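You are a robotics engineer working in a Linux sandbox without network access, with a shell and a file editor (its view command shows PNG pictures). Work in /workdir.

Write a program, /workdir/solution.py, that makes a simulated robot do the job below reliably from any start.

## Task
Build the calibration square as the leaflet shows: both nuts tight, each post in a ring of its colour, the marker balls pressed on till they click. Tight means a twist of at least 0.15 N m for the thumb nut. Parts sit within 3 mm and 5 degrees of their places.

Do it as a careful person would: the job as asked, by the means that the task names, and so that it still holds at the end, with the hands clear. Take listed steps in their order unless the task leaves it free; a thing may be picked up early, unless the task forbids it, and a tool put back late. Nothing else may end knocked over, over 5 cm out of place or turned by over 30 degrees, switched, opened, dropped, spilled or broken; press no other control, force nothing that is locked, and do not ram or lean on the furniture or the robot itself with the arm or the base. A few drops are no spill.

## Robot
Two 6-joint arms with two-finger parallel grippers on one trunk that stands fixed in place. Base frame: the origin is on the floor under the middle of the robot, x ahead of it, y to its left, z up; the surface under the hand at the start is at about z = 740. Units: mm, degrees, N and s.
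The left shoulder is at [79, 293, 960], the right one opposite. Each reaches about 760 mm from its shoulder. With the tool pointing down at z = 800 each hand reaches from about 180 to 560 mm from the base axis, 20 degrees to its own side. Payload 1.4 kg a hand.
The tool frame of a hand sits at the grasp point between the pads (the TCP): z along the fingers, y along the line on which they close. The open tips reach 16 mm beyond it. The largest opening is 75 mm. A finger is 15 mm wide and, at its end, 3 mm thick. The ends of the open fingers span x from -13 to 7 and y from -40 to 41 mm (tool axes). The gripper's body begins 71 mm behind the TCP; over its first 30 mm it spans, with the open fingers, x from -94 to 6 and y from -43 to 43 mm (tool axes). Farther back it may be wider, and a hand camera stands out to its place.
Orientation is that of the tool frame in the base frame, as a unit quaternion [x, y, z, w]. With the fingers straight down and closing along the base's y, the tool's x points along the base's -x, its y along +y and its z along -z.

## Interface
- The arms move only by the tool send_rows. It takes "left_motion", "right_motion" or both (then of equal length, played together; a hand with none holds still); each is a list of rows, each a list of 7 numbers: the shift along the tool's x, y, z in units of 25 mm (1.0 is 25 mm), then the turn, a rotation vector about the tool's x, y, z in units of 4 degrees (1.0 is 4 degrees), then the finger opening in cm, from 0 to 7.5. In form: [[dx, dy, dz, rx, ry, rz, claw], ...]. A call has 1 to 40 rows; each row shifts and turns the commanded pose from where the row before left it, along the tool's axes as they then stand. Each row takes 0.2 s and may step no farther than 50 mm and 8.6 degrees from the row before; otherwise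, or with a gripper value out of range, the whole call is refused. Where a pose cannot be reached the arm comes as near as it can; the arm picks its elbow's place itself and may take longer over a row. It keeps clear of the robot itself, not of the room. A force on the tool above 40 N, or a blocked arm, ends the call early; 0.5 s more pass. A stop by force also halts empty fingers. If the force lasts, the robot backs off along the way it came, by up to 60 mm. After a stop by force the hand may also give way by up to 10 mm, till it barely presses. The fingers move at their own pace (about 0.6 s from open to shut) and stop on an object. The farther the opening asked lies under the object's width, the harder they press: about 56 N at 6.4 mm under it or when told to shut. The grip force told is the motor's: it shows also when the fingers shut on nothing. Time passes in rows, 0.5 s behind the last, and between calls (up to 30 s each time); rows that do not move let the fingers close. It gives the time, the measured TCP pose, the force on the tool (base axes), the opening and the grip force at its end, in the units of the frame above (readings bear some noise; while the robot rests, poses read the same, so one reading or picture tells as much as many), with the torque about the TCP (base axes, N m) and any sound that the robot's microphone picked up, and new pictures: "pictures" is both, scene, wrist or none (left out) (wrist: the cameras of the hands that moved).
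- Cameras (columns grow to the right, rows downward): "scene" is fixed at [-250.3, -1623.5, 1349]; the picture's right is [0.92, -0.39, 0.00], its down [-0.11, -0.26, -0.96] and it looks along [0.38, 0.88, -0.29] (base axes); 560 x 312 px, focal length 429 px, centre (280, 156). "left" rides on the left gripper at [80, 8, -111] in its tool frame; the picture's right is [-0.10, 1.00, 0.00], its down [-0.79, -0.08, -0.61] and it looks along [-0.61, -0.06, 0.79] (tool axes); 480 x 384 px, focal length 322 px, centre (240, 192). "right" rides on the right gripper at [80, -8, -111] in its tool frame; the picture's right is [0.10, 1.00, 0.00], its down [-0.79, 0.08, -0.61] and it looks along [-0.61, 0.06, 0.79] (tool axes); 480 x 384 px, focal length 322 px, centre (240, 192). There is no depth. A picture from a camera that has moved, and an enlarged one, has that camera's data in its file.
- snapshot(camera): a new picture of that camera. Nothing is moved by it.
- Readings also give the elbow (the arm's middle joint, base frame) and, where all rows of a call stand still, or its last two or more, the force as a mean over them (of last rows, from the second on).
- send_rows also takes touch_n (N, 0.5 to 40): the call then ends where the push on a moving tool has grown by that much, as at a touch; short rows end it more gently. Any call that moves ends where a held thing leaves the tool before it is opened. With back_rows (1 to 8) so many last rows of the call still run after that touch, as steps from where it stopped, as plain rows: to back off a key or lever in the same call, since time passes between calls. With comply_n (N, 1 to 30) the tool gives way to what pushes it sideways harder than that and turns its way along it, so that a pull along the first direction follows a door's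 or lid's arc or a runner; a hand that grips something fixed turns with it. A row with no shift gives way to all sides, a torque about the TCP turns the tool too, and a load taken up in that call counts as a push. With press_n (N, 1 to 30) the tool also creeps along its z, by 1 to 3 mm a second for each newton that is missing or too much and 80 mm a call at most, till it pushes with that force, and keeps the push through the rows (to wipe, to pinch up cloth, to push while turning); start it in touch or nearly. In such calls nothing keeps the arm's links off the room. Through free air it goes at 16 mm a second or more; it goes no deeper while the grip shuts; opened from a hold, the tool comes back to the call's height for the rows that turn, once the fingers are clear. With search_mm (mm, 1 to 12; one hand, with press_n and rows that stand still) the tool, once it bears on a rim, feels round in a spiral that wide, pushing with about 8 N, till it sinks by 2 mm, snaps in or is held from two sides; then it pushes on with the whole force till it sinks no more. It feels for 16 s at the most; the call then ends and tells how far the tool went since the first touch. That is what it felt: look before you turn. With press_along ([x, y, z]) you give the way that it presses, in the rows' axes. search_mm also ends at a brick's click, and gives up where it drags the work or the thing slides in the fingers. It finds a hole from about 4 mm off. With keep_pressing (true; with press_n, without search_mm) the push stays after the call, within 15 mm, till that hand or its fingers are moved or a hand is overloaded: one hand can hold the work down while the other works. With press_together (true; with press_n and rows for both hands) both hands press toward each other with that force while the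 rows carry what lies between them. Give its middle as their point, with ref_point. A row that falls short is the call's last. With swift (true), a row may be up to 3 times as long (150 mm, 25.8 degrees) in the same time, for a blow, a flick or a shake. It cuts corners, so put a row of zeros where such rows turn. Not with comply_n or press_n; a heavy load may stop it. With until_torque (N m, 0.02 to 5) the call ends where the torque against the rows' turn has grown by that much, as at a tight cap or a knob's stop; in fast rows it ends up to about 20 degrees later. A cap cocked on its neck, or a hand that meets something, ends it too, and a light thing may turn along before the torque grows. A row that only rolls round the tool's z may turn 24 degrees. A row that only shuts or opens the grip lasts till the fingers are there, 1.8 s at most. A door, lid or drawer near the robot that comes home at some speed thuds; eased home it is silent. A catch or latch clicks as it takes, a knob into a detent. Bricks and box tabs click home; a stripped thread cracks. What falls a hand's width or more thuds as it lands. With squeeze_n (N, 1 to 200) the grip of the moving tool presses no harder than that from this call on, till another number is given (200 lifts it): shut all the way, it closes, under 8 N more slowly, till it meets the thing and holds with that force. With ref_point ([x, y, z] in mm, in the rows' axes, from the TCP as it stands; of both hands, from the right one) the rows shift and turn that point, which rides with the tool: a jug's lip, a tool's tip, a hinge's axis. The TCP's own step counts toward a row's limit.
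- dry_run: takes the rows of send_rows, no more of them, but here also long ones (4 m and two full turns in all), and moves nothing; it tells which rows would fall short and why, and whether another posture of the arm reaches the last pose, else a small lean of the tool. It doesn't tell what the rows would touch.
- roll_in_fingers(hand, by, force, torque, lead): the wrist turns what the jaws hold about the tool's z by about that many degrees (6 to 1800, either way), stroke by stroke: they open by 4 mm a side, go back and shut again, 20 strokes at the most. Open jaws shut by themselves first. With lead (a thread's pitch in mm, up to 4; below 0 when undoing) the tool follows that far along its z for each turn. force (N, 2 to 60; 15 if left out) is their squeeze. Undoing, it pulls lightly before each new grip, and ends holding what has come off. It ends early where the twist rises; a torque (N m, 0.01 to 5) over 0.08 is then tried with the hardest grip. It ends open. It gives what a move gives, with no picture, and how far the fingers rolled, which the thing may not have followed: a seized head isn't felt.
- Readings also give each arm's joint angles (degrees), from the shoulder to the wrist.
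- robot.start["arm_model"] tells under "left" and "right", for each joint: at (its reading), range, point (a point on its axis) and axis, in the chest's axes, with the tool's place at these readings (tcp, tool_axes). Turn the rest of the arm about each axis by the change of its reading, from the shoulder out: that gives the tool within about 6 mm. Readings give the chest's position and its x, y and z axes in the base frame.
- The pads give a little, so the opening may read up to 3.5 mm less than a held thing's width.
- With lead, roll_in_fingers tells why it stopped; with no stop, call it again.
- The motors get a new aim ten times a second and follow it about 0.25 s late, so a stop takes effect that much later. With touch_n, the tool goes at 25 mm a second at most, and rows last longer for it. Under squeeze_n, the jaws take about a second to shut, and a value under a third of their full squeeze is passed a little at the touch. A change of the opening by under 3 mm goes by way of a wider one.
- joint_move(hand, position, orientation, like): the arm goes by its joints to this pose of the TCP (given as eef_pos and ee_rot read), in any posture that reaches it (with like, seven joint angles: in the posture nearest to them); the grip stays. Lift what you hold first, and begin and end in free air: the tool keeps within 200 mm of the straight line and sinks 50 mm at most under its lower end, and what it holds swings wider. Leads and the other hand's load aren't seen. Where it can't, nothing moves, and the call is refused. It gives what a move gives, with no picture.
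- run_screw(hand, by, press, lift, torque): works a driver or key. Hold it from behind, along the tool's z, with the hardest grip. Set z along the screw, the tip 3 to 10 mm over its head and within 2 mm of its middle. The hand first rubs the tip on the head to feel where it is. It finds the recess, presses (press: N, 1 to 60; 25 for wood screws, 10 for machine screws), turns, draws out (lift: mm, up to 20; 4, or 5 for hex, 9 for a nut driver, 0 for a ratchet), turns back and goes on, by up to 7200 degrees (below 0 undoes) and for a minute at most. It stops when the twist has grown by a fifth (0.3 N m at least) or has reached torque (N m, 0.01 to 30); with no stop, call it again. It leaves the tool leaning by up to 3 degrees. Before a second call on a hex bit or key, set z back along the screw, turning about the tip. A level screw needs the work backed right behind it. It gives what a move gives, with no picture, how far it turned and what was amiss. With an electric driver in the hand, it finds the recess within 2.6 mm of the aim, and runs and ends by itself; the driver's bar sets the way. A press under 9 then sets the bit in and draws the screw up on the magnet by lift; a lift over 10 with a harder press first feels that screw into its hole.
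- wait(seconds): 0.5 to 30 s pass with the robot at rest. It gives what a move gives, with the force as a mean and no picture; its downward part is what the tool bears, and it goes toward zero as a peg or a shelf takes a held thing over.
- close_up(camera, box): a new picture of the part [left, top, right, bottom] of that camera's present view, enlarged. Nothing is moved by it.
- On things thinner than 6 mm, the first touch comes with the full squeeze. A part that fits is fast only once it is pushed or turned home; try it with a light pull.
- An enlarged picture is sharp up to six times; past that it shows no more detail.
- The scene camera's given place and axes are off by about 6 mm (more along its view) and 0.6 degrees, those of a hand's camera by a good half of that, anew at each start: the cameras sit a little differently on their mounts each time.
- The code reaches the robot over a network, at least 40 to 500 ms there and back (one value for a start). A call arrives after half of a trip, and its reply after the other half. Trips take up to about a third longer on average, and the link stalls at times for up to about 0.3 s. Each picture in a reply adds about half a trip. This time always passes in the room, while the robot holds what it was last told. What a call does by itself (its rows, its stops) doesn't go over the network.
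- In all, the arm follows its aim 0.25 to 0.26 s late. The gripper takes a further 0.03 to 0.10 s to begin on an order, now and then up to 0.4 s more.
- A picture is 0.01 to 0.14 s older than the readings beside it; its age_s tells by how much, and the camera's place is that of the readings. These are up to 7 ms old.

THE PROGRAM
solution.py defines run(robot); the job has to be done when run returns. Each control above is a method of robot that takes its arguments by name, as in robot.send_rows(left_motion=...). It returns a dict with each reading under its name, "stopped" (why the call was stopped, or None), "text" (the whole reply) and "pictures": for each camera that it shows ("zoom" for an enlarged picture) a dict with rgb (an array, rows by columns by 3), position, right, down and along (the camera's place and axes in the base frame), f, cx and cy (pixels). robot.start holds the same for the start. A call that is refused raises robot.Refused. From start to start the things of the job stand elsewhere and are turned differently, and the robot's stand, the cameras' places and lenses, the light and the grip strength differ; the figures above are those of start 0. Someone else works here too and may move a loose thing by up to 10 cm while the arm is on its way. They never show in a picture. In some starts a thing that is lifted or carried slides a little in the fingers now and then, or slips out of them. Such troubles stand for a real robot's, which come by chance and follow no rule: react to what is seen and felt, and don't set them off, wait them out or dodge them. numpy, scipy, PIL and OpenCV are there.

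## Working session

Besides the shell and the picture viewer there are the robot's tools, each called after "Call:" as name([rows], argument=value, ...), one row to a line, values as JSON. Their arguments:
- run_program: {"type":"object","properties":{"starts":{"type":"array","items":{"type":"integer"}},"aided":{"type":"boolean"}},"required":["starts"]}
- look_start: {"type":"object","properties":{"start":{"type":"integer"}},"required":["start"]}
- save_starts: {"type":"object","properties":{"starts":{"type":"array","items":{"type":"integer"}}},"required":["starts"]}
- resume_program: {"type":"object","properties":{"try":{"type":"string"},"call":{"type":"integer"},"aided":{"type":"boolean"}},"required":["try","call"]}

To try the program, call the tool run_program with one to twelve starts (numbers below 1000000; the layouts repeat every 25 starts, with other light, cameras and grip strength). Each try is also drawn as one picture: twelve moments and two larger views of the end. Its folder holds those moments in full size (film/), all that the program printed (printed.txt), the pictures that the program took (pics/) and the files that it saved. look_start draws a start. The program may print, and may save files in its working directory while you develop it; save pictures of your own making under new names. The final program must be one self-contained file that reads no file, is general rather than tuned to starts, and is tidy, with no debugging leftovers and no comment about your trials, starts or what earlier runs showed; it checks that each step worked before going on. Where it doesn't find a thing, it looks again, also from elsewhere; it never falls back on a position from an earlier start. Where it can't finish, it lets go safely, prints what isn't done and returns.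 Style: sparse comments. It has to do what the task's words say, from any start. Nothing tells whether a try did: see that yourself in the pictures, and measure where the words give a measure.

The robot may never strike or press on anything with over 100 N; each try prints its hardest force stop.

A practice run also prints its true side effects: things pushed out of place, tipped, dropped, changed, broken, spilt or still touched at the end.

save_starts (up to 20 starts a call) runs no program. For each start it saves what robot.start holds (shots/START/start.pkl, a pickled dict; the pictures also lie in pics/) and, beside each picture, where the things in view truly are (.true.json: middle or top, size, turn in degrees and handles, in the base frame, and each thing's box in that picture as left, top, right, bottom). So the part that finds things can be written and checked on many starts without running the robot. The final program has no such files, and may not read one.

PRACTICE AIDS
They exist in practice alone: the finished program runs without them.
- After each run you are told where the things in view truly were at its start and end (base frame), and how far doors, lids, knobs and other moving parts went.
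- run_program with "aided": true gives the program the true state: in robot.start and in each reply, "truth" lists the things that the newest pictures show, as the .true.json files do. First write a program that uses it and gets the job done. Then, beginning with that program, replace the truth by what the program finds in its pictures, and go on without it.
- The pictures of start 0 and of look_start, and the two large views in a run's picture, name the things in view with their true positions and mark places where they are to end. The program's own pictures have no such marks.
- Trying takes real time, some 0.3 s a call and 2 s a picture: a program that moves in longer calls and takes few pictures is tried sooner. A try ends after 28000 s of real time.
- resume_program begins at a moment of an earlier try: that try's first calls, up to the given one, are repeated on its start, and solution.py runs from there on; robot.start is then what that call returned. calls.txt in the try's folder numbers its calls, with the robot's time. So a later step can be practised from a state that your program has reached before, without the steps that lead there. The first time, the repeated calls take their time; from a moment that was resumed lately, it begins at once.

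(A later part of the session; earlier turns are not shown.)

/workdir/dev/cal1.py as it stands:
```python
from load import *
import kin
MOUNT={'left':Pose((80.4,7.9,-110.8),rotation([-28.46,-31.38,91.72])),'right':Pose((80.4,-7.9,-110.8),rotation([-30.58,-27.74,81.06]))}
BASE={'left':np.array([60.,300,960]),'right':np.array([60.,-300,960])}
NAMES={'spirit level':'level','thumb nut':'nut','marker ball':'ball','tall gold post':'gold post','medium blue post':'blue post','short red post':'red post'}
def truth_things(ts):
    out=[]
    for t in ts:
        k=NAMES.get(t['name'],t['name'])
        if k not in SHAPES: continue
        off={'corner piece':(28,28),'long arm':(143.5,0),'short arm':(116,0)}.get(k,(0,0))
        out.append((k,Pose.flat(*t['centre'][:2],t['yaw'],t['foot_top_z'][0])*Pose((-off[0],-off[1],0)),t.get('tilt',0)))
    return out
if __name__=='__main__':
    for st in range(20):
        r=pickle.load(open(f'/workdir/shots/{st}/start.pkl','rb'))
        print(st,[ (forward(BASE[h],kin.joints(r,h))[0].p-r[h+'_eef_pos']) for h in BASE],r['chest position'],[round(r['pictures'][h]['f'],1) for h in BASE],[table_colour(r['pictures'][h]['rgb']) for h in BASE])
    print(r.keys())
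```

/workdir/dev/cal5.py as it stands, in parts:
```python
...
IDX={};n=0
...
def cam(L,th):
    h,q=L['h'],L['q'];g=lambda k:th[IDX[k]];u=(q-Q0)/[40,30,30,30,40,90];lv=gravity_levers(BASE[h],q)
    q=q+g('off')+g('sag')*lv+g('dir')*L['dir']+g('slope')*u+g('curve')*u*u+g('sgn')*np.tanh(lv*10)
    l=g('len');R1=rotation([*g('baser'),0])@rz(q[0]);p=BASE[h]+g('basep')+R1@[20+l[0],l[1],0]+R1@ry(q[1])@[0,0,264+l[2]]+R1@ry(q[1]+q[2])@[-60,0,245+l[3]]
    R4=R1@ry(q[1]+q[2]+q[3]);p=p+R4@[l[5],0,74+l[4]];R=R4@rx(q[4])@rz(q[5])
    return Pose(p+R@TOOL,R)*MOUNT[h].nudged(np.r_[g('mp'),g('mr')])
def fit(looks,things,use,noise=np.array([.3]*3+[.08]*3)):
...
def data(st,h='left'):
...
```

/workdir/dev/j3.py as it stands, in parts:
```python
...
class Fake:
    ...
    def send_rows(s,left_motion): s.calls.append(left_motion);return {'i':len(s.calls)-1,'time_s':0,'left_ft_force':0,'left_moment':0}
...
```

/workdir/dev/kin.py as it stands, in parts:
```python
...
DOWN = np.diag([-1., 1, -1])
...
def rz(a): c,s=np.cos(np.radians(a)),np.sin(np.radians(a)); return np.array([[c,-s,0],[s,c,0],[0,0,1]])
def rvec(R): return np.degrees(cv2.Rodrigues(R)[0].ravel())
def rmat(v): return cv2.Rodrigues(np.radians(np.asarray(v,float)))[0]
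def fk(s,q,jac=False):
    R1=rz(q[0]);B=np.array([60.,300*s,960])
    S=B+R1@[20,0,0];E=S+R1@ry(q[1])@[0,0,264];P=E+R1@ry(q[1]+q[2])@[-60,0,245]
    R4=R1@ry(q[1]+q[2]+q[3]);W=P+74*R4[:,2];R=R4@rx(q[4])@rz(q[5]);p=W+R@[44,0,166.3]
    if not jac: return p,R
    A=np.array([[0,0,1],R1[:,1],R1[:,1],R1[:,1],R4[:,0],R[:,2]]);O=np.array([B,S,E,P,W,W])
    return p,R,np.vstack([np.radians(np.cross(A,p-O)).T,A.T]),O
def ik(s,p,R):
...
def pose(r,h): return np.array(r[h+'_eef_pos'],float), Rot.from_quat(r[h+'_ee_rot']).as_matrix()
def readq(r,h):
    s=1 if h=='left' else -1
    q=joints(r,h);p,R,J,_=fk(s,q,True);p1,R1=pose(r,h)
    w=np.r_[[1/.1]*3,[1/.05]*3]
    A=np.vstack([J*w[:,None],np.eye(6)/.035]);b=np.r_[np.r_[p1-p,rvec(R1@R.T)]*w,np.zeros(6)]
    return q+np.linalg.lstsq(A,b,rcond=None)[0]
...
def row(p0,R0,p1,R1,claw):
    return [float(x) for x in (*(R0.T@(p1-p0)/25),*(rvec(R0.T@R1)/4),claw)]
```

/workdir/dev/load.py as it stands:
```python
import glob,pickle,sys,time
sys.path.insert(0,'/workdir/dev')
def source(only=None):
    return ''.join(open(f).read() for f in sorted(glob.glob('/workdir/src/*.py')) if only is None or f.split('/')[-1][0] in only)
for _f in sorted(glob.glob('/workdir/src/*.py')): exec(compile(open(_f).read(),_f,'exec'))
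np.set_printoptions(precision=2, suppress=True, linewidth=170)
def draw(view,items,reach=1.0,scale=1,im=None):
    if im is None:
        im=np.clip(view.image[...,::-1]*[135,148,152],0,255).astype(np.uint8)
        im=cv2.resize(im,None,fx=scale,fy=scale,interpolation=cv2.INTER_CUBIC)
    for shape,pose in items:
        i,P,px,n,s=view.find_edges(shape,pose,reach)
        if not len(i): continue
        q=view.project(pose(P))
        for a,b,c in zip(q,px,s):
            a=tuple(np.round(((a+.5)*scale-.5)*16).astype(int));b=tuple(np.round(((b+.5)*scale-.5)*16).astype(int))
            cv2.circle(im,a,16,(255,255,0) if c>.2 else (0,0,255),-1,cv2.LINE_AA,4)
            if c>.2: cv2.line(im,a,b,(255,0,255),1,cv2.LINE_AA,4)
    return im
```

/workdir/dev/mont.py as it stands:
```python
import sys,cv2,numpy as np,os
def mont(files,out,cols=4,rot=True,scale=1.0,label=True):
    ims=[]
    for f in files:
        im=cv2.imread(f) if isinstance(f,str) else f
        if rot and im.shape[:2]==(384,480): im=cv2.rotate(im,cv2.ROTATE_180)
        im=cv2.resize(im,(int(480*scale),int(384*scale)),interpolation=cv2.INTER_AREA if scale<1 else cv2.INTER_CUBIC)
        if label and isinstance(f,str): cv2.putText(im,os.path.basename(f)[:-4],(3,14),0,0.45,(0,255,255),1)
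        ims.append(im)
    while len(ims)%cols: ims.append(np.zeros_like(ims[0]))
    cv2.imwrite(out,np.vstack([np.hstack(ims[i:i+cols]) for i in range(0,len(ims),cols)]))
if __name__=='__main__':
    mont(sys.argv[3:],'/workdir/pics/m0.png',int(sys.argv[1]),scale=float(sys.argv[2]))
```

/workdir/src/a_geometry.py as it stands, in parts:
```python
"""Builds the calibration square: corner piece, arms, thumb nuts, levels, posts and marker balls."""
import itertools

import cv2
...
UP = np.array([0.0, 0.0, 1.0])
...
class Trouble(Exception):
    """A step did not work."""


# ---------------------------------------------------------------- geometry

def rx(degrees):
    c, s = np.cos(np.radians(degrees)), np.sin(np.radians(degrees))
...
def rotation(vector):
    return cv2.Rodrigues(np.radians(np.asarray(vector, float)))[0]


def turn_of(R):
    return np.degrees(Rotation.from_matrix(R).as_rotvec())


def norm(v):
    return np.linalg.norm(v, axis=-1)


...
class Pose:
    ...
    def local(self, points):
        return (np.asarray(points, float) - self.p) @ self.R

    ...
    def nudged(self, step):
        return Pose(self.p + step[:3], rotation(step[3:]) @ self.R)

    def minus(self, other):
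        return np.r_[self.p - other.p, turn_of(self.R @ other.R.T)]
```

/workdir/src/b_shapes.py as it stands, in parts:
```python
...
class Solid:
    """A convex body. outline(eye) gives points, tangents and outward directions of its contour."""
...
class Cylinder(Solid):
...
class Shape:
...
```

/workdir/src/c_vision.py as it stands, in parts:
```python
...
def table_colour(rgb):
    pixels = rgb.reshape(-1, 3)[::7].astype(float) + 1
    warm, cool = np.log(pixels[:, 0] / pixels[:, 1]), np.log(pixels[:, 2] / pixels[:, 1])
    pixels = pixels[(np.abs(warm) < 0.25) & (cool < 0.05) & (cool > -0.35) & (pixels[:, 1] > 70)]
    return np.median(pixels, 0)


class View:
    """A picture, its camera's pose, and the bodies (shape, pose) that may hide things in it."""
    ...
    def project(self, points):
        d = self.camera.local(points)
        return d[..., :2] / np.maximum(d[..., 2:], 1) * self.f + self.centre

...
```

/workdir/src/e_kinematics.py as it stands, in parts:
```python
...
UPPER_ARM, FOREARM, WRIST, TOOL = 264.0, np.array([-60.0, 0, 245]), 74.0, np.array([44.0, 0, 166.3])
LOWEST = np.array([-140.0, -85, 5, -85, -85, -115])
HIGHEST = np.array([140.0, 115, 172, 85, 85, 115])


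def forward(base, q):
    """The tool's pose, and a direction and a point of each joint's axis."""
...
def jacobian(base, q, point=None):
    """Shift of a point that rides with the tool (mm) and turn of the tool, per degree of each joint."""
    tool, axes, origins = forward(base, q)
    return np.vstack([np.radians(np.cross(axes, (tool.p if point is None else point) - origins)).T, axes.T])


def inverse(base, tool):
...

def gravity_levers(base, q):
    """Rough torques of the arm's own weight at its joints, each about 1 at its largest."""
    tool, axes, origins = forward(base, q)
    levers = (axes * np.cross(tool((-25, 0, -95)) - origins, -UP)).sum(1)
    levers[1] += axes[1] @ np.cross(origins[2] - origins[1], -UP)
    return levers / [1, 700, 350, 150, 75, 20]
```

View /workdir/pics/m0.png

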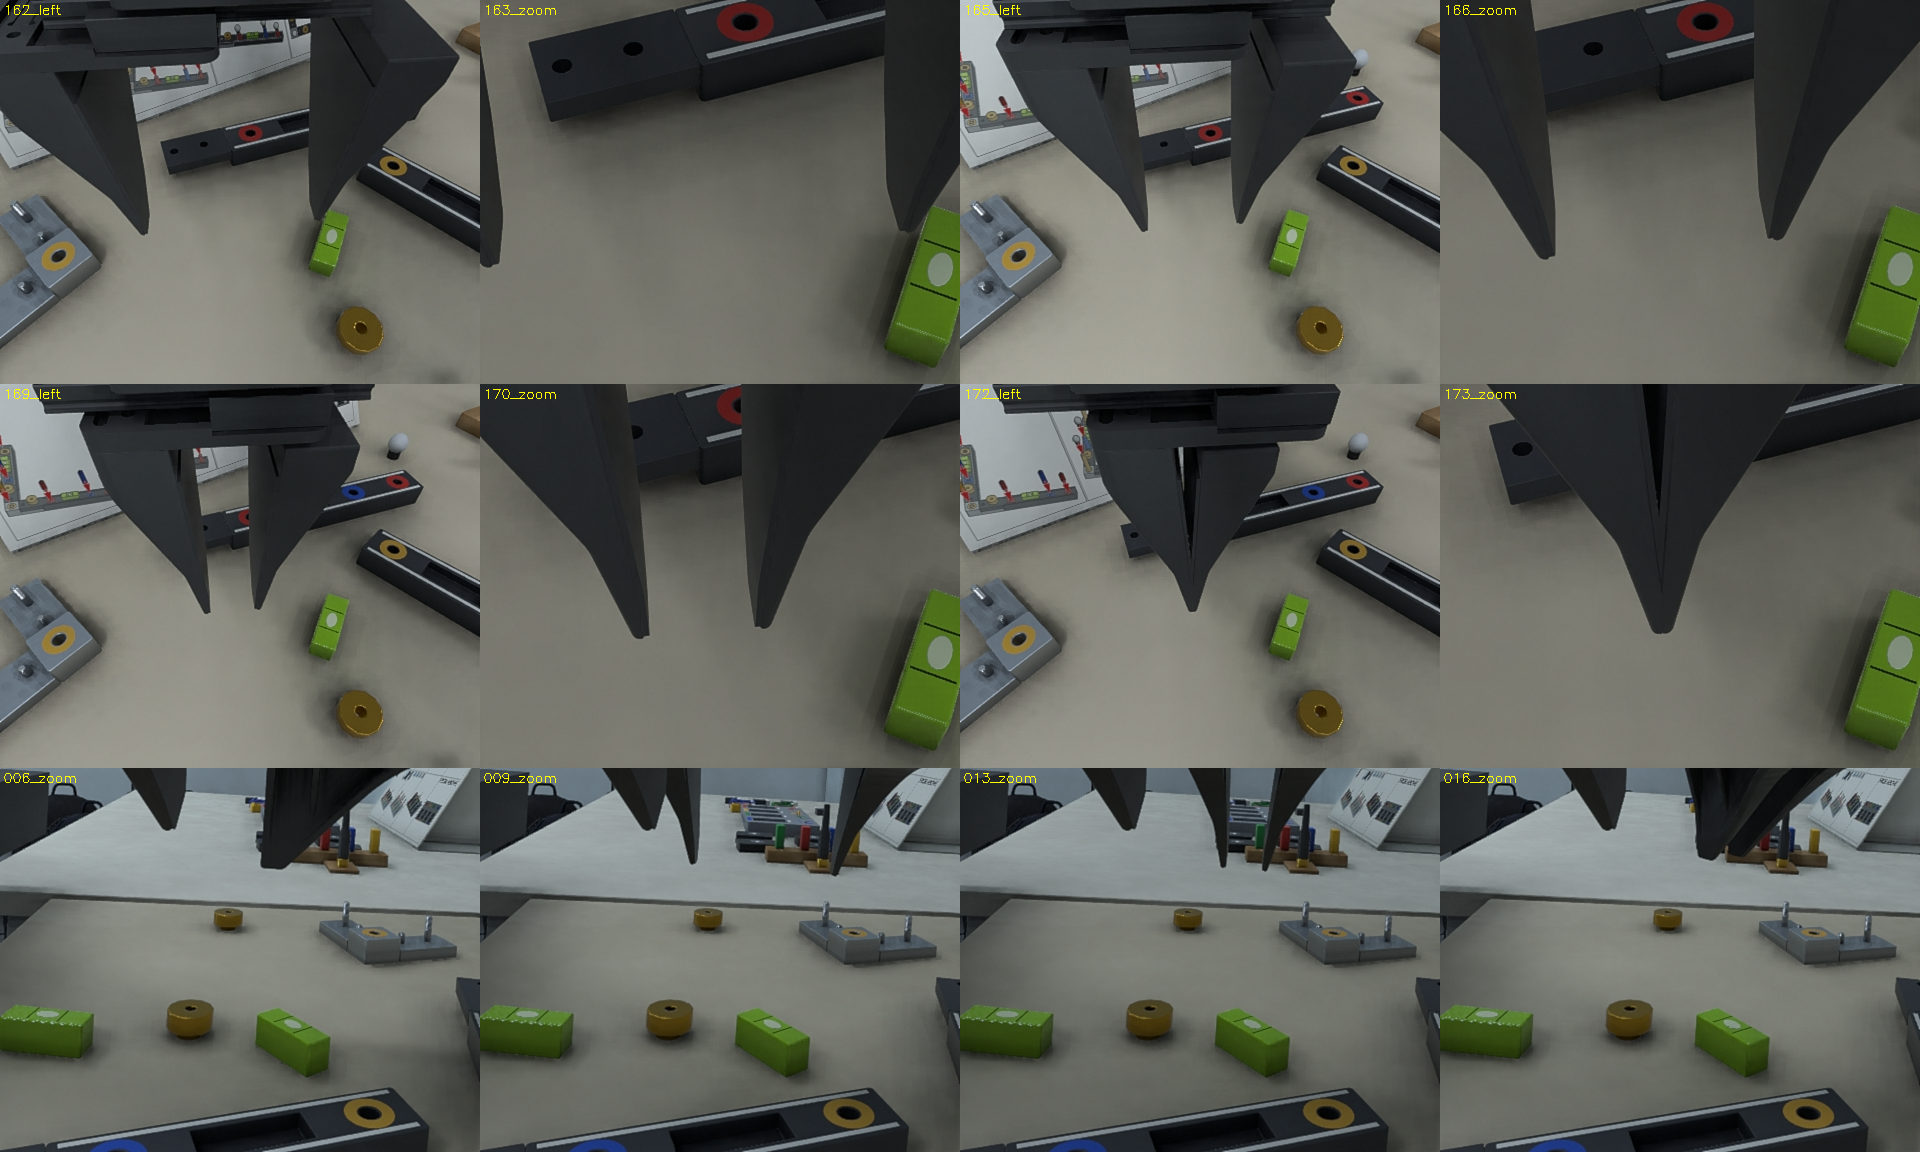

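```bash
cd /workdir/dev && cat > hand1.py <<'EOF'
from cal5 import *
import kin
from mont import mont
base=['off','mp','mr','dir','sag','basep','baser']
M={}
for st in (0,3,8):
    for h in BASE:
        looks,things=data(st,h)
        cost,th,sd,es=fit(looks,things,base)
        M[st,h]=th
        print(st,h,round(cost),es.std(0),*[(k,th[IDX[k]]) for k in ('off','mp','mr','basep','baser','sag')],th[IDX['dir']][0])
pickle.dump(M,open('/tmp/M.pkl','wb'))
ims=[]
for (st,h),th in M.items():
    r=pickle.load(open(f'/workdir/shots/{st}/start.pkl','rb'))
    for L in pickle.load(open(f'/workdir/runs/005_start{st}/log.pkl','rb'))[3:]:
        if L[0]==h: r=L[2];break
    v=View(r['pictures'][h],MOUNT[h].nudged(np.r_[th[IDX['mp']],th[IDX['mr']]]),[135,135,125])
    for s in(-1,1):
        P=np.array([[7,s*37.5,16],[7,s*40.5,16],[-4,s*37.5,16],[7,s*37.5,0]]);px=v.project(P);c=px[0].round().astype(int)
        im=cv2.resize(r['pictures'][h]['rgb'][c[1]-20:c[1]+28,c[0]-30:c[0]+30,::-1],None,fx=8,fy=8,interpolation=cv2.INTER_CUBIC)
        for p in px: cv2.circle(im,tuple(((p-c+[30,20]+.5)*8).astype(int)),3,(0,255,255),-1)
        ims.append(im)
mont(ims,'/workdir/pics/m0.png',4,scale=.6)
EOF
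export OMP_NUM_THREADS=1; python hand1.py
```

```text
0 left 258 [0.17 0.26 0.14 0.05 0.06 0.06] ('off', array([-0.  ,  0.04,  0.39,  0.01,  0.11,  5.18])) ('mp', array([ 1.05, -3.16,  3.52])) ('mr', array([0.15, 0.  , 0.22])) ('basep', array([ 0.04, -3.32,  0.56])) ('baser', array([ 0.15, -0.77])) ('sag', array([ 0.  ,  0.5 , -0.09,  1.62,  0.62, -0.04])) -0.09301833594384187
0 right 304 [0.12 0.15 0.1  0.04 0.04 0.04] ('off', array([-0.11,  0.61,  0.3 , -1.54, -0.24,  1.23])) ('mp', array([0.53, 4.51, 0.77])) ('mr', array([-0.05,  0.13, -0.15])) ('basep', array([-5.75, -1.07,  0.09])) ('baser', array([ 0.13, -1.  ])) ('sag', array([ 0.  ,  0.5 , -0.23,  1.16,  1.05, -0.16])) -0.14818773197980226
3 left 1146 [0.23 0.19 0.31 0.1  0.09 0.05] ('off', array([-0.14,  0.03, -0.08,  3.18, -0.99, -3.66])) ('mp', array([-0.68, -0.11, -4.56])) ('mr', array([-0.01,  0.03, -0.06])) ('basep', array([13.73, -0.03, -2.61])) ('baser', array([ 0.03, -0.69])) ('sag', array([ 0.  ,  0.67,  0.43,  1.13,  0.69, -0.08])) -0.1383680222747542
3 right 197 [0.13 0.17 0.1  0.04 0.04 0.05] ('off', array([ 0.37,  0.41,  0.48, -1.45,  1.75, -0.23])) ('mp', array([-4.5 ,  1.26,  1.99])) ('mr', array([-0.1 , -0.31, -0.04])) ('basep', array([-4.13,  2.22, -0.25])) ('baser', array([ 0.24, -1.23])) ('sag', array([ 0.  ,  0.61,  0.06,  1.13,  1.2 , -0.14])) -0.12772471232944643
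8 left 1158 [0.19 0.22 0.17 0.07 0.08 0.06] ('off', array([-0.01,  0.68,  0.28, -4.58, -0.11,  0.31])) ('mp', array([ 4.04,  2.03, -7.01])) ('mr', array([-0.12,  0.27, -0.06])) ('basep', array([-17.95,  -0.45,   3.76])) ('baser', array([ 0.07, -1.05])) ('sag', array([ 0.  ,  0.28,  0.07,  1.15,  0.69, -0.14])) -0.09409796125963517
8 right 290 [0.11 0.16 0.13 0.04 0.04 0.03] ('off', array([-0.22, -0.12,  1.21, -3.77, -0.56,  1.21])) ('mp', array([ 2.85, -0.08, -3.77])) ('mr', array([0.28, 0.35, 0.02])) ('basep', array([-10.62,  -0.85,   1.55])) ('baser', array([-0.02, -0.92])) ('sag', array([ 0.  ,  0.48, -0.04,  0.74,  1.14, -0.2 ])) -0.0859236699559829
```

View /workdir/pics/m0.png

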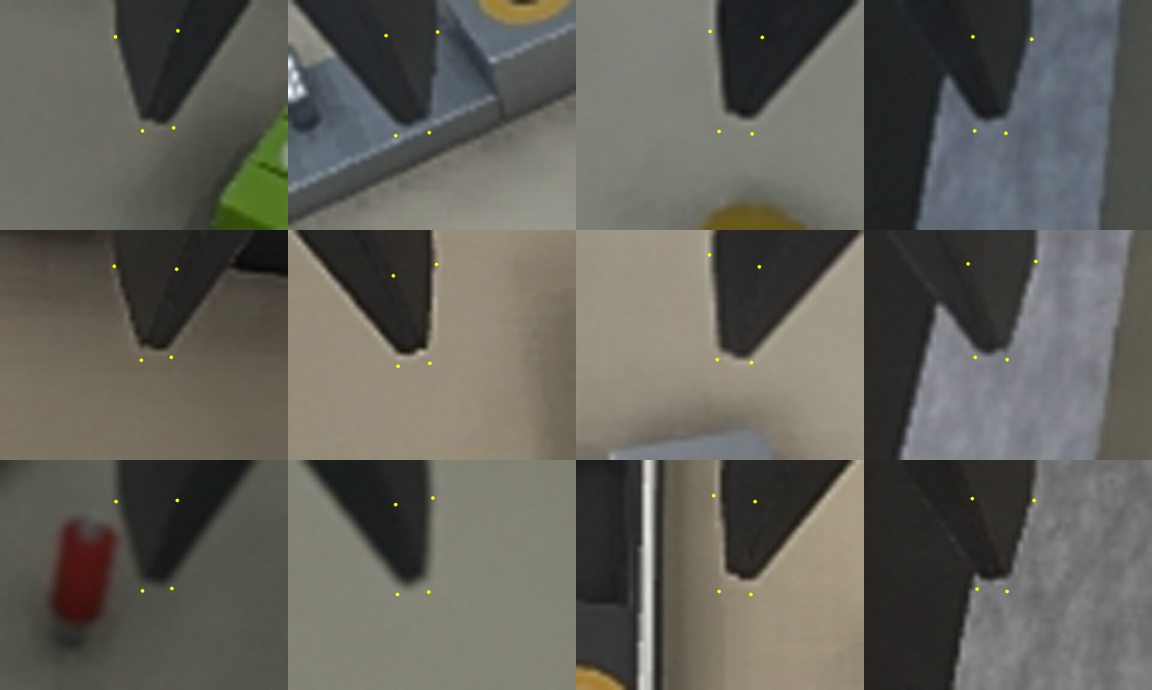

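```bash
cd /workdir/dev && cat > hand2.py <<'EOF'
from cal5 import *
import kin
from mont import mont
M=pickle.load(open('/tmp/M.pkl','rb'))
def hand(w):
    S=[]
    for s in(-1,1):
        def sec(z,x0,x1,t,back=None): return [(x,s*(w/2+y),z) for x,y in ((x0,0),(x1,0),(x1,t),(x0,t if back is None else back))]
        S.append(Solid(sec(16,-4.5,6,2.5)+sec(-8,-26,6.5,7.5,5),'dark'))
        S.append(Solid(sec(-8,-26,6.5,7.5,5)+sec(-45,-66,7,25,12)+sec(-72,-94,7,27,20),'dark'))
    S.append(box(-94,7,50,-100,-62,'dark'))
    S.append(Cylinder(33,-190,-100,'dark',(-44,0)))
    return S
def wire(im,v,S,P,sc=1):
    for s in S:
        c=P(s.corners)
        if (v.camera.local(c)[:,2]<5).any(): continue
        h=cv2.convexHull(((v.project(c)+.5)*sc*16).astype(np.int32))
        cv2.polylines(im,[h],True,(0,255,255),1,cv2.LINE_AA,4)
log=pickle.load(open('/workdir/runs/006_start0/log.pkl','rb'))
ims=[]
def mnt(h): th=M[0,h];return MOUNT[h].nudged(np.r_[th[IDX['mp']],th[IDX['mr']]])
def wcam(r,h): return cam(dict(h=h,q=kin.readq(r,h),dir=np.zeros(6)),M[0,h])
for tag,_,r in log:
    if tag=='left' and 'left' in r['pictures'] and r['time_s']>60:
        v=View(r['pictures']['left'],mnt('left'),[1,1,1]);im=(r['pictures']['left']['rgb'][...,::-1]*1.).clip(0,255).astype(np.uint8).copy();wire(im,v,hand(r['left_width']),Pose());ims.append(im)
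    if tag=='snap':
        v=View(r['pictures']['right'],wcam(r,'right'),[1,1,1]);im=(r['pictures']['right']['rgb'][...,::-1]*1.5).clip(0,255).astype(np.uint8).copy()
        wire(im,v,hand(r['left_width'])+[Solid(mnt('left')([(x,y,z) for x in(-14,14) for y in(-14,14) for z in(-25,3)]),'dark')],wcam(r,'left')*mnt('left').inverse);ims.append(im)
mont(ims,'/workdir/pics/m0.png',4)
EOF
export OMP_NUM_THREADS=1; python hand2.py
```

```text
Traceback (most recent call last):
  File "/workdir/dev/hand2.py", line 28, in <module>
    v=View(r['pictures']['right'],wcam(r,'right'),[1,1,1]);im=(r['pictures']['right']['rgb'][...,::-1]*1.5).clip(0,255).astype(np.uint8).copy()
                                  ~~~~^^^^^^^^^^^
  File "/workdir/dev/hand2.py", line 23, in wcam
    def wcam(r,h): return cam(dict(h=h,q=kin.readq(r,h),dir=np.zeros(6)),M[0,h])
                                         ~~~~~~~~~^^^^^
  File "/workdir/dev/kin.py", line 33, in readq
    q=joints(r,h);p,R,J,_=fk(s,q,True);p1,R1=pose(r,h)
  File "/workdir/dev/kin.py", line 29, in joints
    j=r[h+'_joint angles'];return np.array([-s*j[0],j[1],j[3],j[4],-s*(j[5]-90),-s*j[6]])
      ~^^^^^^^^^^^^^^^^^^^
KeyError: 'right_joint angles'
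```

View /workdir/pics/m0.png

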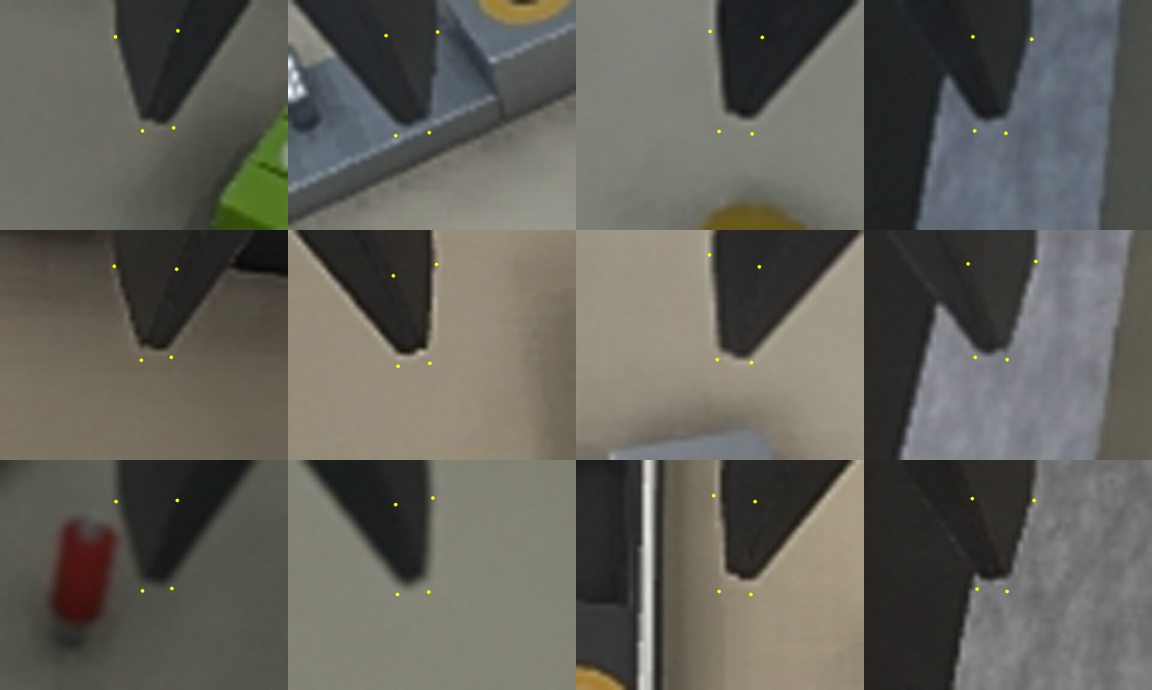

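```bash
cd /workdir/dev && python - <<'EOF'
s=open('hand2.py').read()
s=s.replace("    if tag=='snap':\n","    if 'left_width' in r: last=r\n    if tag=='snap':\n        r={**last,'pictures':r['pictures']}\n")
open('hand2.py','w').write(s)
EOF
export OMP_NUM_THREADS=1; python hand2.py
```

```text
(no output)
```

View /workdir/pics/m0.png

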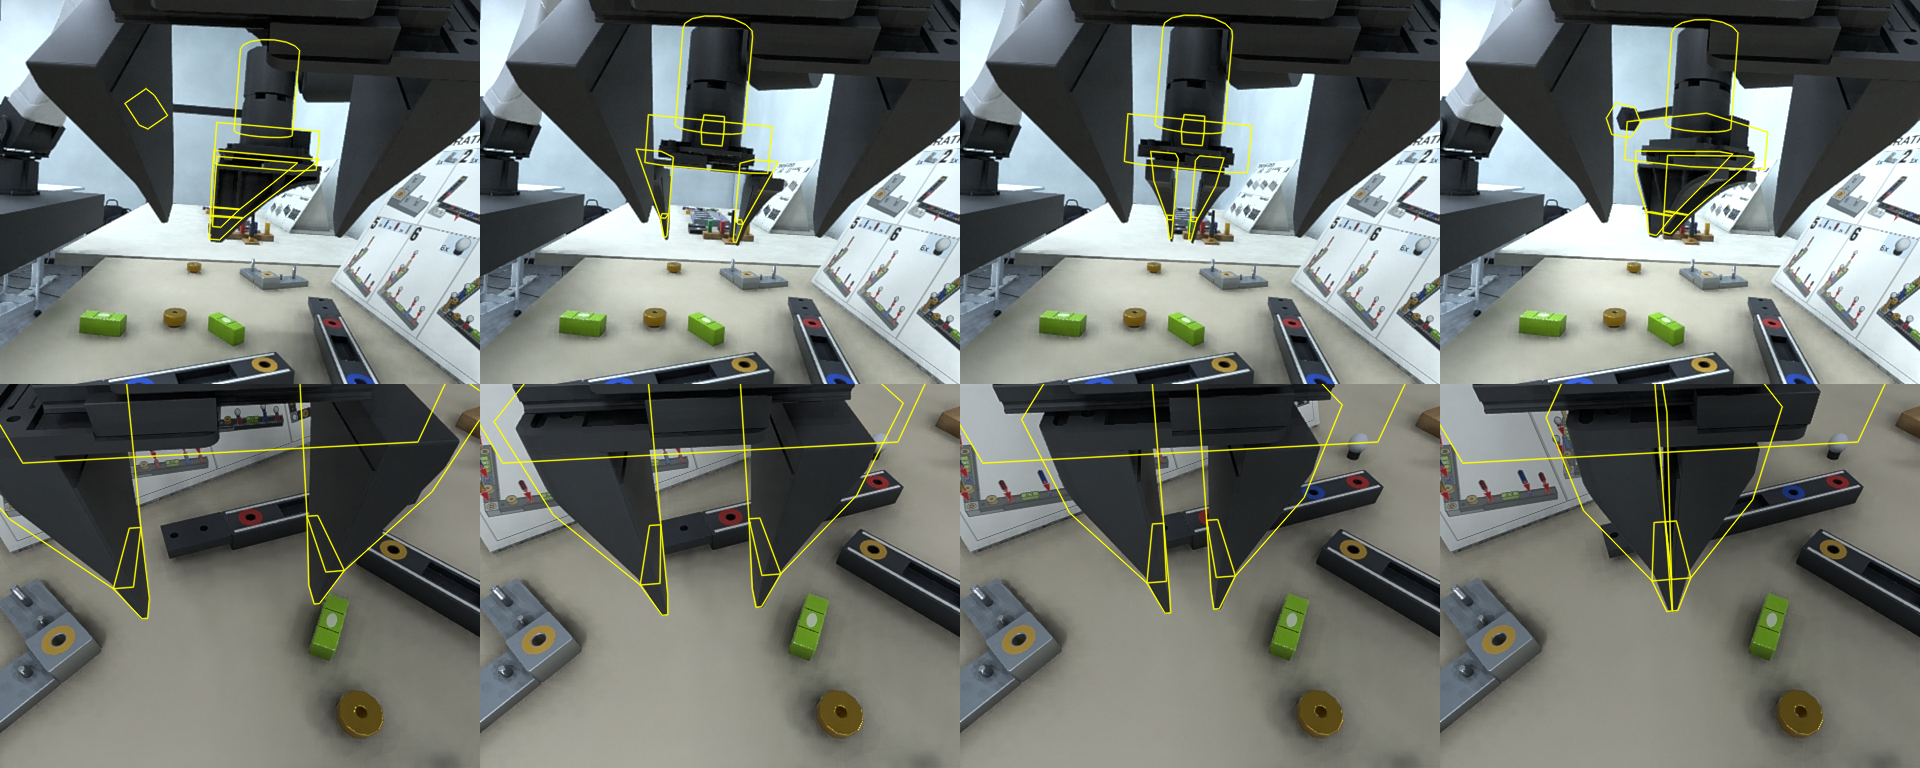

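```bash
cd /workdir && python - <<'EOF'
head=open('dev/kin.py').read()
open('solution.py','w').write(head+'''
def run(robot):
    h,s='left',1
    r=robot.start;log=[]
    q=ik(s,np.array([380.,130,900]),rz(-25)@DOWN)
    def sync(q):
        p,R=fk(s,q);robot.joint_move(hand=h,position=p.tolist(),orientation=Rot.from_matrix(R).as_quat().tolist());return [p,R]
    C=sync(q)
    def ok(p,R):
        m=np.array([380.,p[1],p[2]])
        t=robot.dry_run(left_motion=[row(*C,m,R,7.5),row(m,R,p,R,7.5)])['text']
        return 'every row' in t,t
    for y,yaw in ((0,0),(150,0),(300,0),(420,0),(100,-90),(150,60)):
        out=[]
        for z in (760,800,850,900):
            lo,hi=130,330;why=''
            while hi-lo>5:
                x=(lo+hi)/2;g,t=ok(np.array([x,y,z]),rz(yaw)@DOWN)
                if g: hi=x
                else: lo=x;why=t
            out.append((z,round(hi),'body' if 'body' in why else why[-60:]))
        print(y,yaw,out)
    def send(qs,dec):
        rows=[]
        for q in qs:
            r=np.array(row(*C,*fk(s,q),7.5));r[:3]=r[:3].round(dec[0]);r[3:6]=r[3:6].round(dec[1]);rows.append(r.tolist())
            C[0]=C[0]+C[1]@r[:3]*25;C[1]=C[1]@rmat(r[3:6]*4)
        return readq(robot.send_rows(left_motion=rows),h)
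    def seg(a,b,n): return [a+(b-a)*(i+1)/n for i in range(n)]
    for dec in ((2,2),(3,2),(6,6)):
        C[:]=sync(q)
        q2=q+[1.2,-1.5,1.5,-1.5,1.5,1.5]
        E=np.array([send(seg(q,q2,2)+[q2]+seg(q2,q,20),dec)-q for i in range(12)])
        print(dec,E[:3].mean(0),E[-3:].mean(0),E.std(0))
''')
EOF
```

```text
(no output)
```

Call:
run_program(starts=[0])

```text
start 0: the program ran to its end; ended at 202 s after 184 calls; force stops 0; side effects: none; picture: runs/013_start0/film.png
truly, at the start (base frame, mm): corner piece middle [492.0, 277.0, 756.0], turned 17.0 degrees; long arm middle [500.0, 22.0, 750.0], turned -102.0 degrees; short arm middle [341.0, -32.0, 750.0], turned 16.0 degrees; spirit level middle [265.0, 81.0, 749.0], turned 169.0 degrees; spirit level middle [393.0, 75.0, 749.0], turned 126.0 degrees; tall gold post middle [517.0, -332.0, 786.0], turned -92.0 degrees; short red post middle [277.0, -243.0, 759.0], turned -102.0 degrees; medium blue post middle [471.0, -376.0, 775.0], turned -92.0 degrees; short red post middle [462.0, -218.0, 759.0], turned 11.0 degrees; tall gold post middle [516.0, -377.0, 786.0], turned -92.0 degrees; thumb nut middle [356.0, 304.0, 747.0], turned -133.0 degrees; thumb nut middle [337.0, 100.0, 747.0], turned -24.0 degrees; marker ball middle [342.0, -501.0, 754.0], turned 94.0 degrees; marker ball middle [531.0, -142.0, 754.0], turned 34.0 degrees; marker ball middle [304.0, -189.0, 754.0], turned -112.0 degrees; marker ball middle [493.0, -454.0, 754.0], turned 28.0 degrees
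truly, at the end (base frame, mm): corner piece middle [492.0, 277.0, 756.0], turned 17.0 degrees; long arm middle [500.0, 22.0, 750.0], turned -102.0 degrees; short arm middle [341.0, -32.0, 750.0], turned 16.0 degrees; spirit level middle [265.0, 81.0, 749.0], turned 169.0 degrees; spirit level middle [393.0, 75.0, 749.0], turned 126.0 degrees; tall gold post middle [517.0, -332.0, 786.0], turned -92.0 degrees; short red post middle [277.0, -243.0, 759.0], turned -102.0 degrees; medium blue post middle [471.0, -376.0, 775.0], turned -92.0 degrees; short red post middle [462.0, -218.0, 759.0], turned 11.0 degrees; tall gold post middle [516.0, -377.0, 786.0], turned -92.0 degrees; thumb nut middle [356.0, 304.0, 747.0], turned -133.0 degrees; thumb nut middle [337.0, 100.0, 747.0], turned -24.0 degrees; marker ball middle [342.0, -501.0, 754.0], turned 94.0 degrees; marker ball middle [531.0, -142.0, 754.0], turned 34.0 degrees; marker ball middle [304.0, -189.0, 754.0], turned -112.0 degrees; marker ball middle [493.0, -454.0, 754.0], turned 28.0 degrees
0 0 [(760, 168, 'body'), (800, 168, 'body'), (850, 171, 'body'), (900, 133, '')]
150 0 [(760, 171, 'body'), (800, 171, 'body'), (850, 171, 'body'), (900, 133, '')]
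300 0 [(760, 202, 'body'), (800, 214, 'body'), (850, 227, 'body'), (900, 211, 'body')]
420 0 [(760, 171, 'body'), (800, 171, 'body'), (850, 171, 'body'), (900, 133, '')]
100 -90 [(760, 227, 'body'), (800, 227, 'body'), (850, 208, 'body'), (900, 133, '')]
150 60 [(760, 218, 'body'), (800, 218, 'body'), (850, 202, 'body'), (900, 133, '')]
(2, 2) [ 0.49 -0.59  0.25  0.1   0.45  0.56] [ 1.53 -0.77 -0.18  0.69  0.46  1.5 ] [0.4  0.1  0.23 0.29 0.07 0.38]
(3, 2) [ 0.37 -0.6   0.29 -0.03  0.51  0.48] [ 0.92  0.02 -1.95  1.72  0.48  1.09] [0.23 0.24 0.85 0.66 0.1  0.27]
(6, 6) [ 0.45 -0.45 -0.09  0.18  0.53  0.45] [ 0.72  0.09 -2.39  1.44 -0.34 -0.21] [0.13 0.21 0.87 0.49 0.36 0.3 ]
```

```bash
cd /workdir && python - <<'EOF'
head=open('dev/kin.py').read()
open('solution.py','w').write(head+'''
def run(robot):
    h,s='left',1
    q=ik(s,np.array([380.,130,900]),rz(-25)@DOWN)
    p0,R0=fk(s,q)
    def sync():
        robot.joint_move(hand=h,position=p0.tolist(),orientation=Rot.from_matrix(R0).as_quat().tolist())
    def meas():
        d=np.array([1,1,1,1,1,1.])*.3
        out=[]
        for sg in(1,-1):
            a=[*(d*sg*[1,1,1,0,0,0]),7.5];b=[*(-d*sg*[1,1,1,0,0,0]),7.5]
            p,R=pose(robot.send_rows(left_motion=[a,[0]*6+[7.5],b]),h);out.append(np.r_[R0.T@(p-p0)/25,rvec(R0.T@R)/4])
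        return np.mean(out,0)
    sync();z=meas()
    np.set_printoptions(precision=4)
    for ax,vs in((1,(.004,.006,.01,.014,.02,.026)),(0,(.004,.01,.014,.026)),(5,(.004,.006,.01,.014,.026,.064))):
        for v in vs:
            sync();r=[0]*6+[7.5];r[ax]=v
            for i in range(2): robot.send_rows(left_motion=[r]*40)
            print(ax,v,(meas()-z)/80)
''')
EOF
```

```text
(no output)
```

Call:
run_program(starts=[0])

```text
start 0: the program ran to its end; ended at 330 s after 83 calls; force stops 0; side effects: none; picture: runs/014_start0/film.png
truly, at the start (base frame, mm): corner piece middle [492.0, 277.0, 756.0], turned 17.0 degrees; long arm middle [500.0, 22.0, 750.0], turned -102.0 degrees; short arm middle [341.0, -32.0, 750.0], turned 16.0 degrees; spirit level middle [265.0, 81.0, 749.0], turned 169.0 degrees; spirit level middle [393.0, 75.0, 749.0], turned 126.0 degrees; tall gold post middle [517.0, -332.0, 786.0], turned -92.0 degrees; short red post middle [277.0, -243.0, 759.0], turned -102.0 degrees; medium blue post middle [471.0, -376.0, 775.0], turned -92.0 degrees; short red post middle [462.0, -218.0, 759.0], turned 11.0 degrees; tall gold post middle [516.0, -377.0, 786.0], turned -92.0 degrees; thumb nut middle [356.0, 304.0, 747.0], turned -133.0 degrees; thumb nut middle [337.0, 100.0, 747.0], turned -24.0 degrees; marker ball middle [342.0, -501.0, 754.0], turned 94.0 degrees; marker ball middle [531.0, -142.0, 754.0], turned 34.0 degrees; marker ball middle [304.0, -189.0, 754.0], turned -112.0 degrees; marker ball middle [493.0, -454.0, 754.0], turned 28.0 degrees
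truly, at the end (base frame, mm): corner piece middle [492.0, 277.0, 756.0], turned 17.0 degrees; long arm middle [500.0, 22.0, 750.0], turned -102.0 degrees; short arm middle [341.0, -32.0, 750.0], turned 16.0 degrees; spirit level middle [265.0, 81.0, 749.0], turned 169.0 degrees; spirit level middle [393.0, 75.0, 749.0], turned 126.0 degrees; tall gold post middle [517.0, -332.0, 786.0], turned -92.0 degrees; short red post middle [277.0, -243.0, 759.0], turned -102.0 degrees; medium blue post middle [471.0, -376.0, 775.0], turned -92.0 degrees; short red post middle [462.0, -218.0, 759.0], turned 11.0 degrees; tall gold post middle [516.0, -377.0, 786.0], turned -92.0 degrees; thumb nut middle [356.0, 304.0, 747.0], turned -133.0 degrees; thumb nut middle [337.0, 100.0, 747.0], turned -24.0 degrees; marker ball middle [342.0, -501.0, 754.0], turned 94.0 degrees; marker ball middle [531.0, -142.0, 754.0], turned 34.0 degrees; marker ball middle [304.0, -189.0, 754.0], turned -112.0 degrees; marker ball middle [493.0, -454.0, 754.0], turned 28.0 degrees
1 0.004 [-0.0008  0.0043 -0.0003  0.0001 -0.0006  0.0002]
1 0.006 [-0.0003  0.004  -0.0008  0.0001 -0.0006  0.0002]
1 0.01 [-0.0004  0.008   0.      0.0001 -0.0004  0.0002]
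1 0.014 [-0.0006  0.0155 -0.0001  0.     -0.0007  0.0002]
1 0.02 [-0.0002  0.0199 -0.0006  0.0002 -0.0006  0.0002]
1 0.026 [-0.0001  0.0282 -0.0007 -0.0001 -0.0011  0.0008]
0 0.004 [ 0.004   0.     -0.0005  0.     -0.0007  0.0008]
0 0.01 [ 0.0078  0.0001 -0.0002  0.0001 -0.0006  0.0008]
0 0.014 [ 0.0152 -0.0008 -0.0008  0.0003 -0.0013  0.0008]
0 0.026 [ 0.0272 -0.0004 -0.001   0.0004 -0.0017  0.0008]
5 0.004 [ 0.0001 -0.0005  0.0003  0.     -0.0007  0.0052]
5 0.006 [ 0.0004  0.0002  0.0002  0.0007 -0.0002  0.0057]
5 0.01 [-0.0003  0.     -0.0008  0.0005 -0.0018  0.0103]
5 0.014 [-0.0005  0.0004 -0.0003  0.0006 -0.0007  0.0153]
5 0.026 [-0.0004 -0.0004 -0.0005  0.0005 -0.0018  0.0257]
5 0.064 [-0.0011 -0.0001 -0.0007  0.0008 -0.0013  0.066 ]
```

```bash
cd /workdir
cat > src/f_arm.py <<'EOF'


# ---------------------------------------------------------------- one arm

def finger_solids(side, width):
    def section(z, back, front, thick, thin):
        return [(x, side * (width / 2 + y), z) for x, y in ((back, 0), (front, 0), (front, thick), (back, thin))]
    kink = section(-8, -26, 6.5, 7, 5)
    return [Solid(section(16, -4.5, 6, 2.7, 2.7) + kink, None),
            Solid(kink + section(-45, -66, 7, 22.5, 12) + section(-72, -94, 7, 25, 20), None)]


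@functools.lru_cache(maxsize=None)
def hand_shape(width):
    return Shape(finger_solids(1, width) + finger_solids(-1, width) + [box(-94, 7, 50, -98, -65, None)])


WRIST_SHAPE = Shape([Cylinder(34, -200, -95, None, (-44, 0)), box(-20, 104, 22, -138, -102, None)])


def eased(a, b, count):
    t = np.arange(1, count + 1) / count
    return list(a + (b - a) * (0.4 * t + 0.6 * t * t * (3 - 2 * t))[:, None])


class Arm:
    """Moves in the joints' readings; errors tell how the true arm differs from them."""

    # joint offsets, sag, shift and tilt of the base, shift and turn of the camera, play of the turret
    USUAL = np.r_[0, 0.3, 0.4, 0, 0, 0, 0, 0.5, 0, 1.15, 0.85, -0.1, 0, 0, 0, 0, -0.9, 0, np.zeros(6), -0.11]
    SPREAD = np.r_[0.3, 0.5, 0.6, 3, 2, 3.5, 0.01, 0.3, 0.3, 0.4, 0.4, 0.15, 12, 6, 4, 0.2, 0.3, 0.01,
                   4, 4, 5, 0.3, 0.3, 0.3, 0.04]
    FRICTION = np.array([0.3, 0.65, 0.45, 0.3, 0.35, 0.3])
    STIFFNESS = np.array([80, 80, 80, 10, 10, 10.0])

    def __init__(self, robot, side):
        self.robot, self.side, self.sign = robot, side, 1 if side == "left" else -1
        self.base = np.array([60.0, 300 * self.sign, 960])
        self.errors = self.USUAL.copy()
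        self.q, self.slack, self.held, self.grip = None, 0.0, None, None
        self.read(robot.start)
        self.aim, self.command, self.opening = self.q, forward(self.base, self.q)[0], self.width
        picture = robot.start["pictures"][side]
        axes = np.array([picture["right"], picture["down"], picture["along"]]).T
        self.mount = self.command.inverse * Pose(picture["position"], Rotation.from_matrix(axes).as_matrix())
        self.white = table_colour(picture["rgb"])

    def read(self, reply):
        def reading(name):
            return np.array(reply[f"{self.side}_{name}"], float)
        j = reading("joint angles")
        q = np.array([-self.sign * j[0], j[1], j[3], j[4], self.sign * (90 - j[5]), -self.sign * j[6]])
        told = Pose(reading("eef_pos"), Rotation.from_quat(reading("ee_rot")).as_matrix())
        weights = np.repeat([10, 20], 3)
        q += np.linalg.lstsq(np.vstack([jacobian(self.base, q) * weights[:, None], 30 * np.eye(6)]),
                             np.r_[told.minus(forward(self.base, q)[0]) * weights, np.zeros(6)], rcond=None)[0]
        if self.q is not None and abs(q[0] - self.q[0]) > 0.06:
            self.slack = np.clip(self.slack + (q[0] - self.q[0]) / 0.12, -1, 1)
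        self.q, self.width, self.reply = q, float(reading("width")), reply
        self.force, self.moment = reading("ft_force"), reading("moment")

    def bend(self, q, slack, errors):
        return errors[:6] + errors[6:12] * gravity_levers(q) + np.eye(6)[0] * errors[24] * slack

    def stand(self, errors):
        return Pose(self.base + errors[12:15], rotation(errors[15:18]))

    def tool_at(self, q, slack=0.0, errors=None):
        errors = self.errors if errors is None else errors
        return self.stand(errors) * forward(ORIGIN, q + self.bend(q, slack, errors))[0]

    def eye(self, errors=None):
        return self.mount.nudged((self.errors if errors is None else errors)[18:24])

    @property
    def tool(self):
        return self.tool_at(self.q, self.slack)

    def joints_for(self, tool, slack=0.0, margin=0.0):
        q = inverse(ORIGIN, self.stand(self.errors).inverse * tool)
        if q is None:
            return None
        q = q - self.bend(q, slack, self.errors)
        return q if np.all((q > LOWEST + margin) & (q < HIGHEST - margin)) else None

    def must_reach(self, tool, slack=0.0):
        q = self.joints_for(tool, slack, -2)
        if q is None:
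            raise Trouble("out of reach")
        return q

    def follow(self, path, opening=None, picture=False, **options):
        """Sends the joints' aims, one row each."""
        self.opening = self.opening if opening is None else opening
        for first in range(0, len(path), 40):
            rows, command = [], self.command
            for q in path[first:first + 40]:
                step = command.inverse * forward(self.base, q)[0]
                shift, turn = step.p.round(1), turn_of(step.R).round(2)
                command = command * Pose(shift, rotation(turn))
                rows.append([*(shift / 25).tolist(), *(turn / 4).tolist(), float(np.clip(self.opening / 10, 0, 7.5))])
            shown = "wrist" if picture and first + 40 >= len(path) else "none"
            reply = self.robot.send_rows(**{self.side + "_motion": rows}, pictures=shown, **options)
            self.command, self.aim = command, q
            turret = [aim[0] for aim in path[first:first + 40]]
            if self.q is not None and np.abs(np.array(turret) - turret[-1]).max() > 0.9:
                self.q = np.r_[[t for t in turret if abs(t - turret[-1]) > 0.9][-1], self.q[1:]]
            self.read(reply)
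            if reply["stopped"] or any("reach" in key for key in reply):
                self.resume()
                raise Stopped(reply["stopped"] or "out of reach")
        return reply

    def resume(self):
        """Sets the aim to where the arm stands."""
        self.aim, self.command = self.q, forward(self.base, self.q)[0]
        self.read(self.robot.joint_move(hand=self.side, position=self.command.p.tolist(),
                                        orientation=Rotation.from_matrix(self.command.R).as_quat().tolist(),
                                        like=list(self.reply[self.side + "_joint angles"])))

    def rows_between(self, a, b, speed=150.0):
        step = forward(ORIGIN, a)[0].minus(forward(ORIGIN, b)[0])
        turn = max(np.abs(b - a).max(), norm(step[3:]), 0.75 * np.abs((b - a) @ TURNS).sum())
        sweep = max(norm(step[:3]), 6.5 * abs(b[0] - a[0]))
        return eased(a, b, int(max(sweep / speed * 5, turn / 5)) + 1)

    def through(self, stops, speed=150.0):
        stops = [self.aim, *stops]
        return [q for a, b in zip(stops, stops[1:]) for q in self.rows_between(a, b, speed)]

    def set_opening(self, opening, **options):
        return self.follow([self.aim] * 2, opening, **options)
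EOF
python - <<'EOF'
s=open('/workdir/src/a_geometry.py').read()
s=s.replace("import itertools\n","import functools\nimport itertools\n").replace("UP = np","ORIGIN = np.zeros(3)\nUP = np")
s=s.replace('''    """A step did not work."""
''','''    """A step did not work."""


class Stopped(Trouble):
    """The robot ended a move early."""
''')
open('/workdir/src/a_geometry.py','w').write(s)
s=open('/workdir/src/e_kinematics.py').read()
s=s[:s.index('def gravity_levers')]+'''def gravity_levers(q):
    """Rough torques of the arm's own weight at its joints, each about 1 at its largest."""
    lift, bend, pitch, lean, roll = np.radians([q[1], q[1] + q[2], q[1] + q[2] + q[3], q[4], q[5]])
    upper, fore = UPPER_ARM * np.sin(lift), FOREARM[0] * np.cos(bend) + FOREARM[2] * np.sin(bend)
    x, y, z = 19 * np.cos(roll), 19 * np.sin(roll), 71.3
    hand = x * np.cos(pitch) + (WRIST + y * np.sin(lean) + z * np.cos(lean)) * np.sin(pitch)
    sideways = (z * np.sin(lean) - y * np.cos(lean)) * np.cos(pitch)
    spin = -y * np.sin(pitch) - x * np.sin(lean) * np.cos(pitch)
    return np.array([0, (2 * upper + fore + hand) / 700, (fore + hand) / 350, hand / 150, sideways / 75, spin / 20])
'''
s=s.replace("HIGHEST = np.array([140.0, 115, 172, 85, 85, 115])\n","HIGHEST = np.array([140.0, 115, 172, 85, 85, 115])\nTURNS = np.array([[1, 0, 0], [0, 1, 0], [0, 1, 0], [0, 1, 0], [0, 0, 1], [-1, 0, 0]])\n")
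open('/workdir/src/e_kinematics.py','w').write(s)
EOF
cd dev && python - <<'EOF'
from load import *
def old(q):
    tool, axes, origins = forward(ORIGIN, q)
    levers = (axes * np.cross(tool((-25, 0, -95)) - origins, -UP)).sum(1)
    levers[1] += axes[1] @ np.cross(origins[2] - origins[1], -UP)
    return levers / [1, 700, 350, 150, 75, 20]
for i in range(3):
    q=np.random.uniform(-60,60,6)+[0,30,80,60,0,0];print(old(q),gravity_levers(q))
EOF
```

```text
[ 0.   -0.01  0.57  0.63  0.04 -0.33] [ 0.   -0.01  0.57  0.63  0.04 -0.33]
[0.   1.07 0.96 0.57 0.06 0.4 ] [0.   1.07 0.96 0.57 0.06 0.4 ]
[ 0.    0.45 -0.31 -0.8   0.09 -0.56] [ 0.    0.45 -0.31 -0.8   0.09 -0.56]
```

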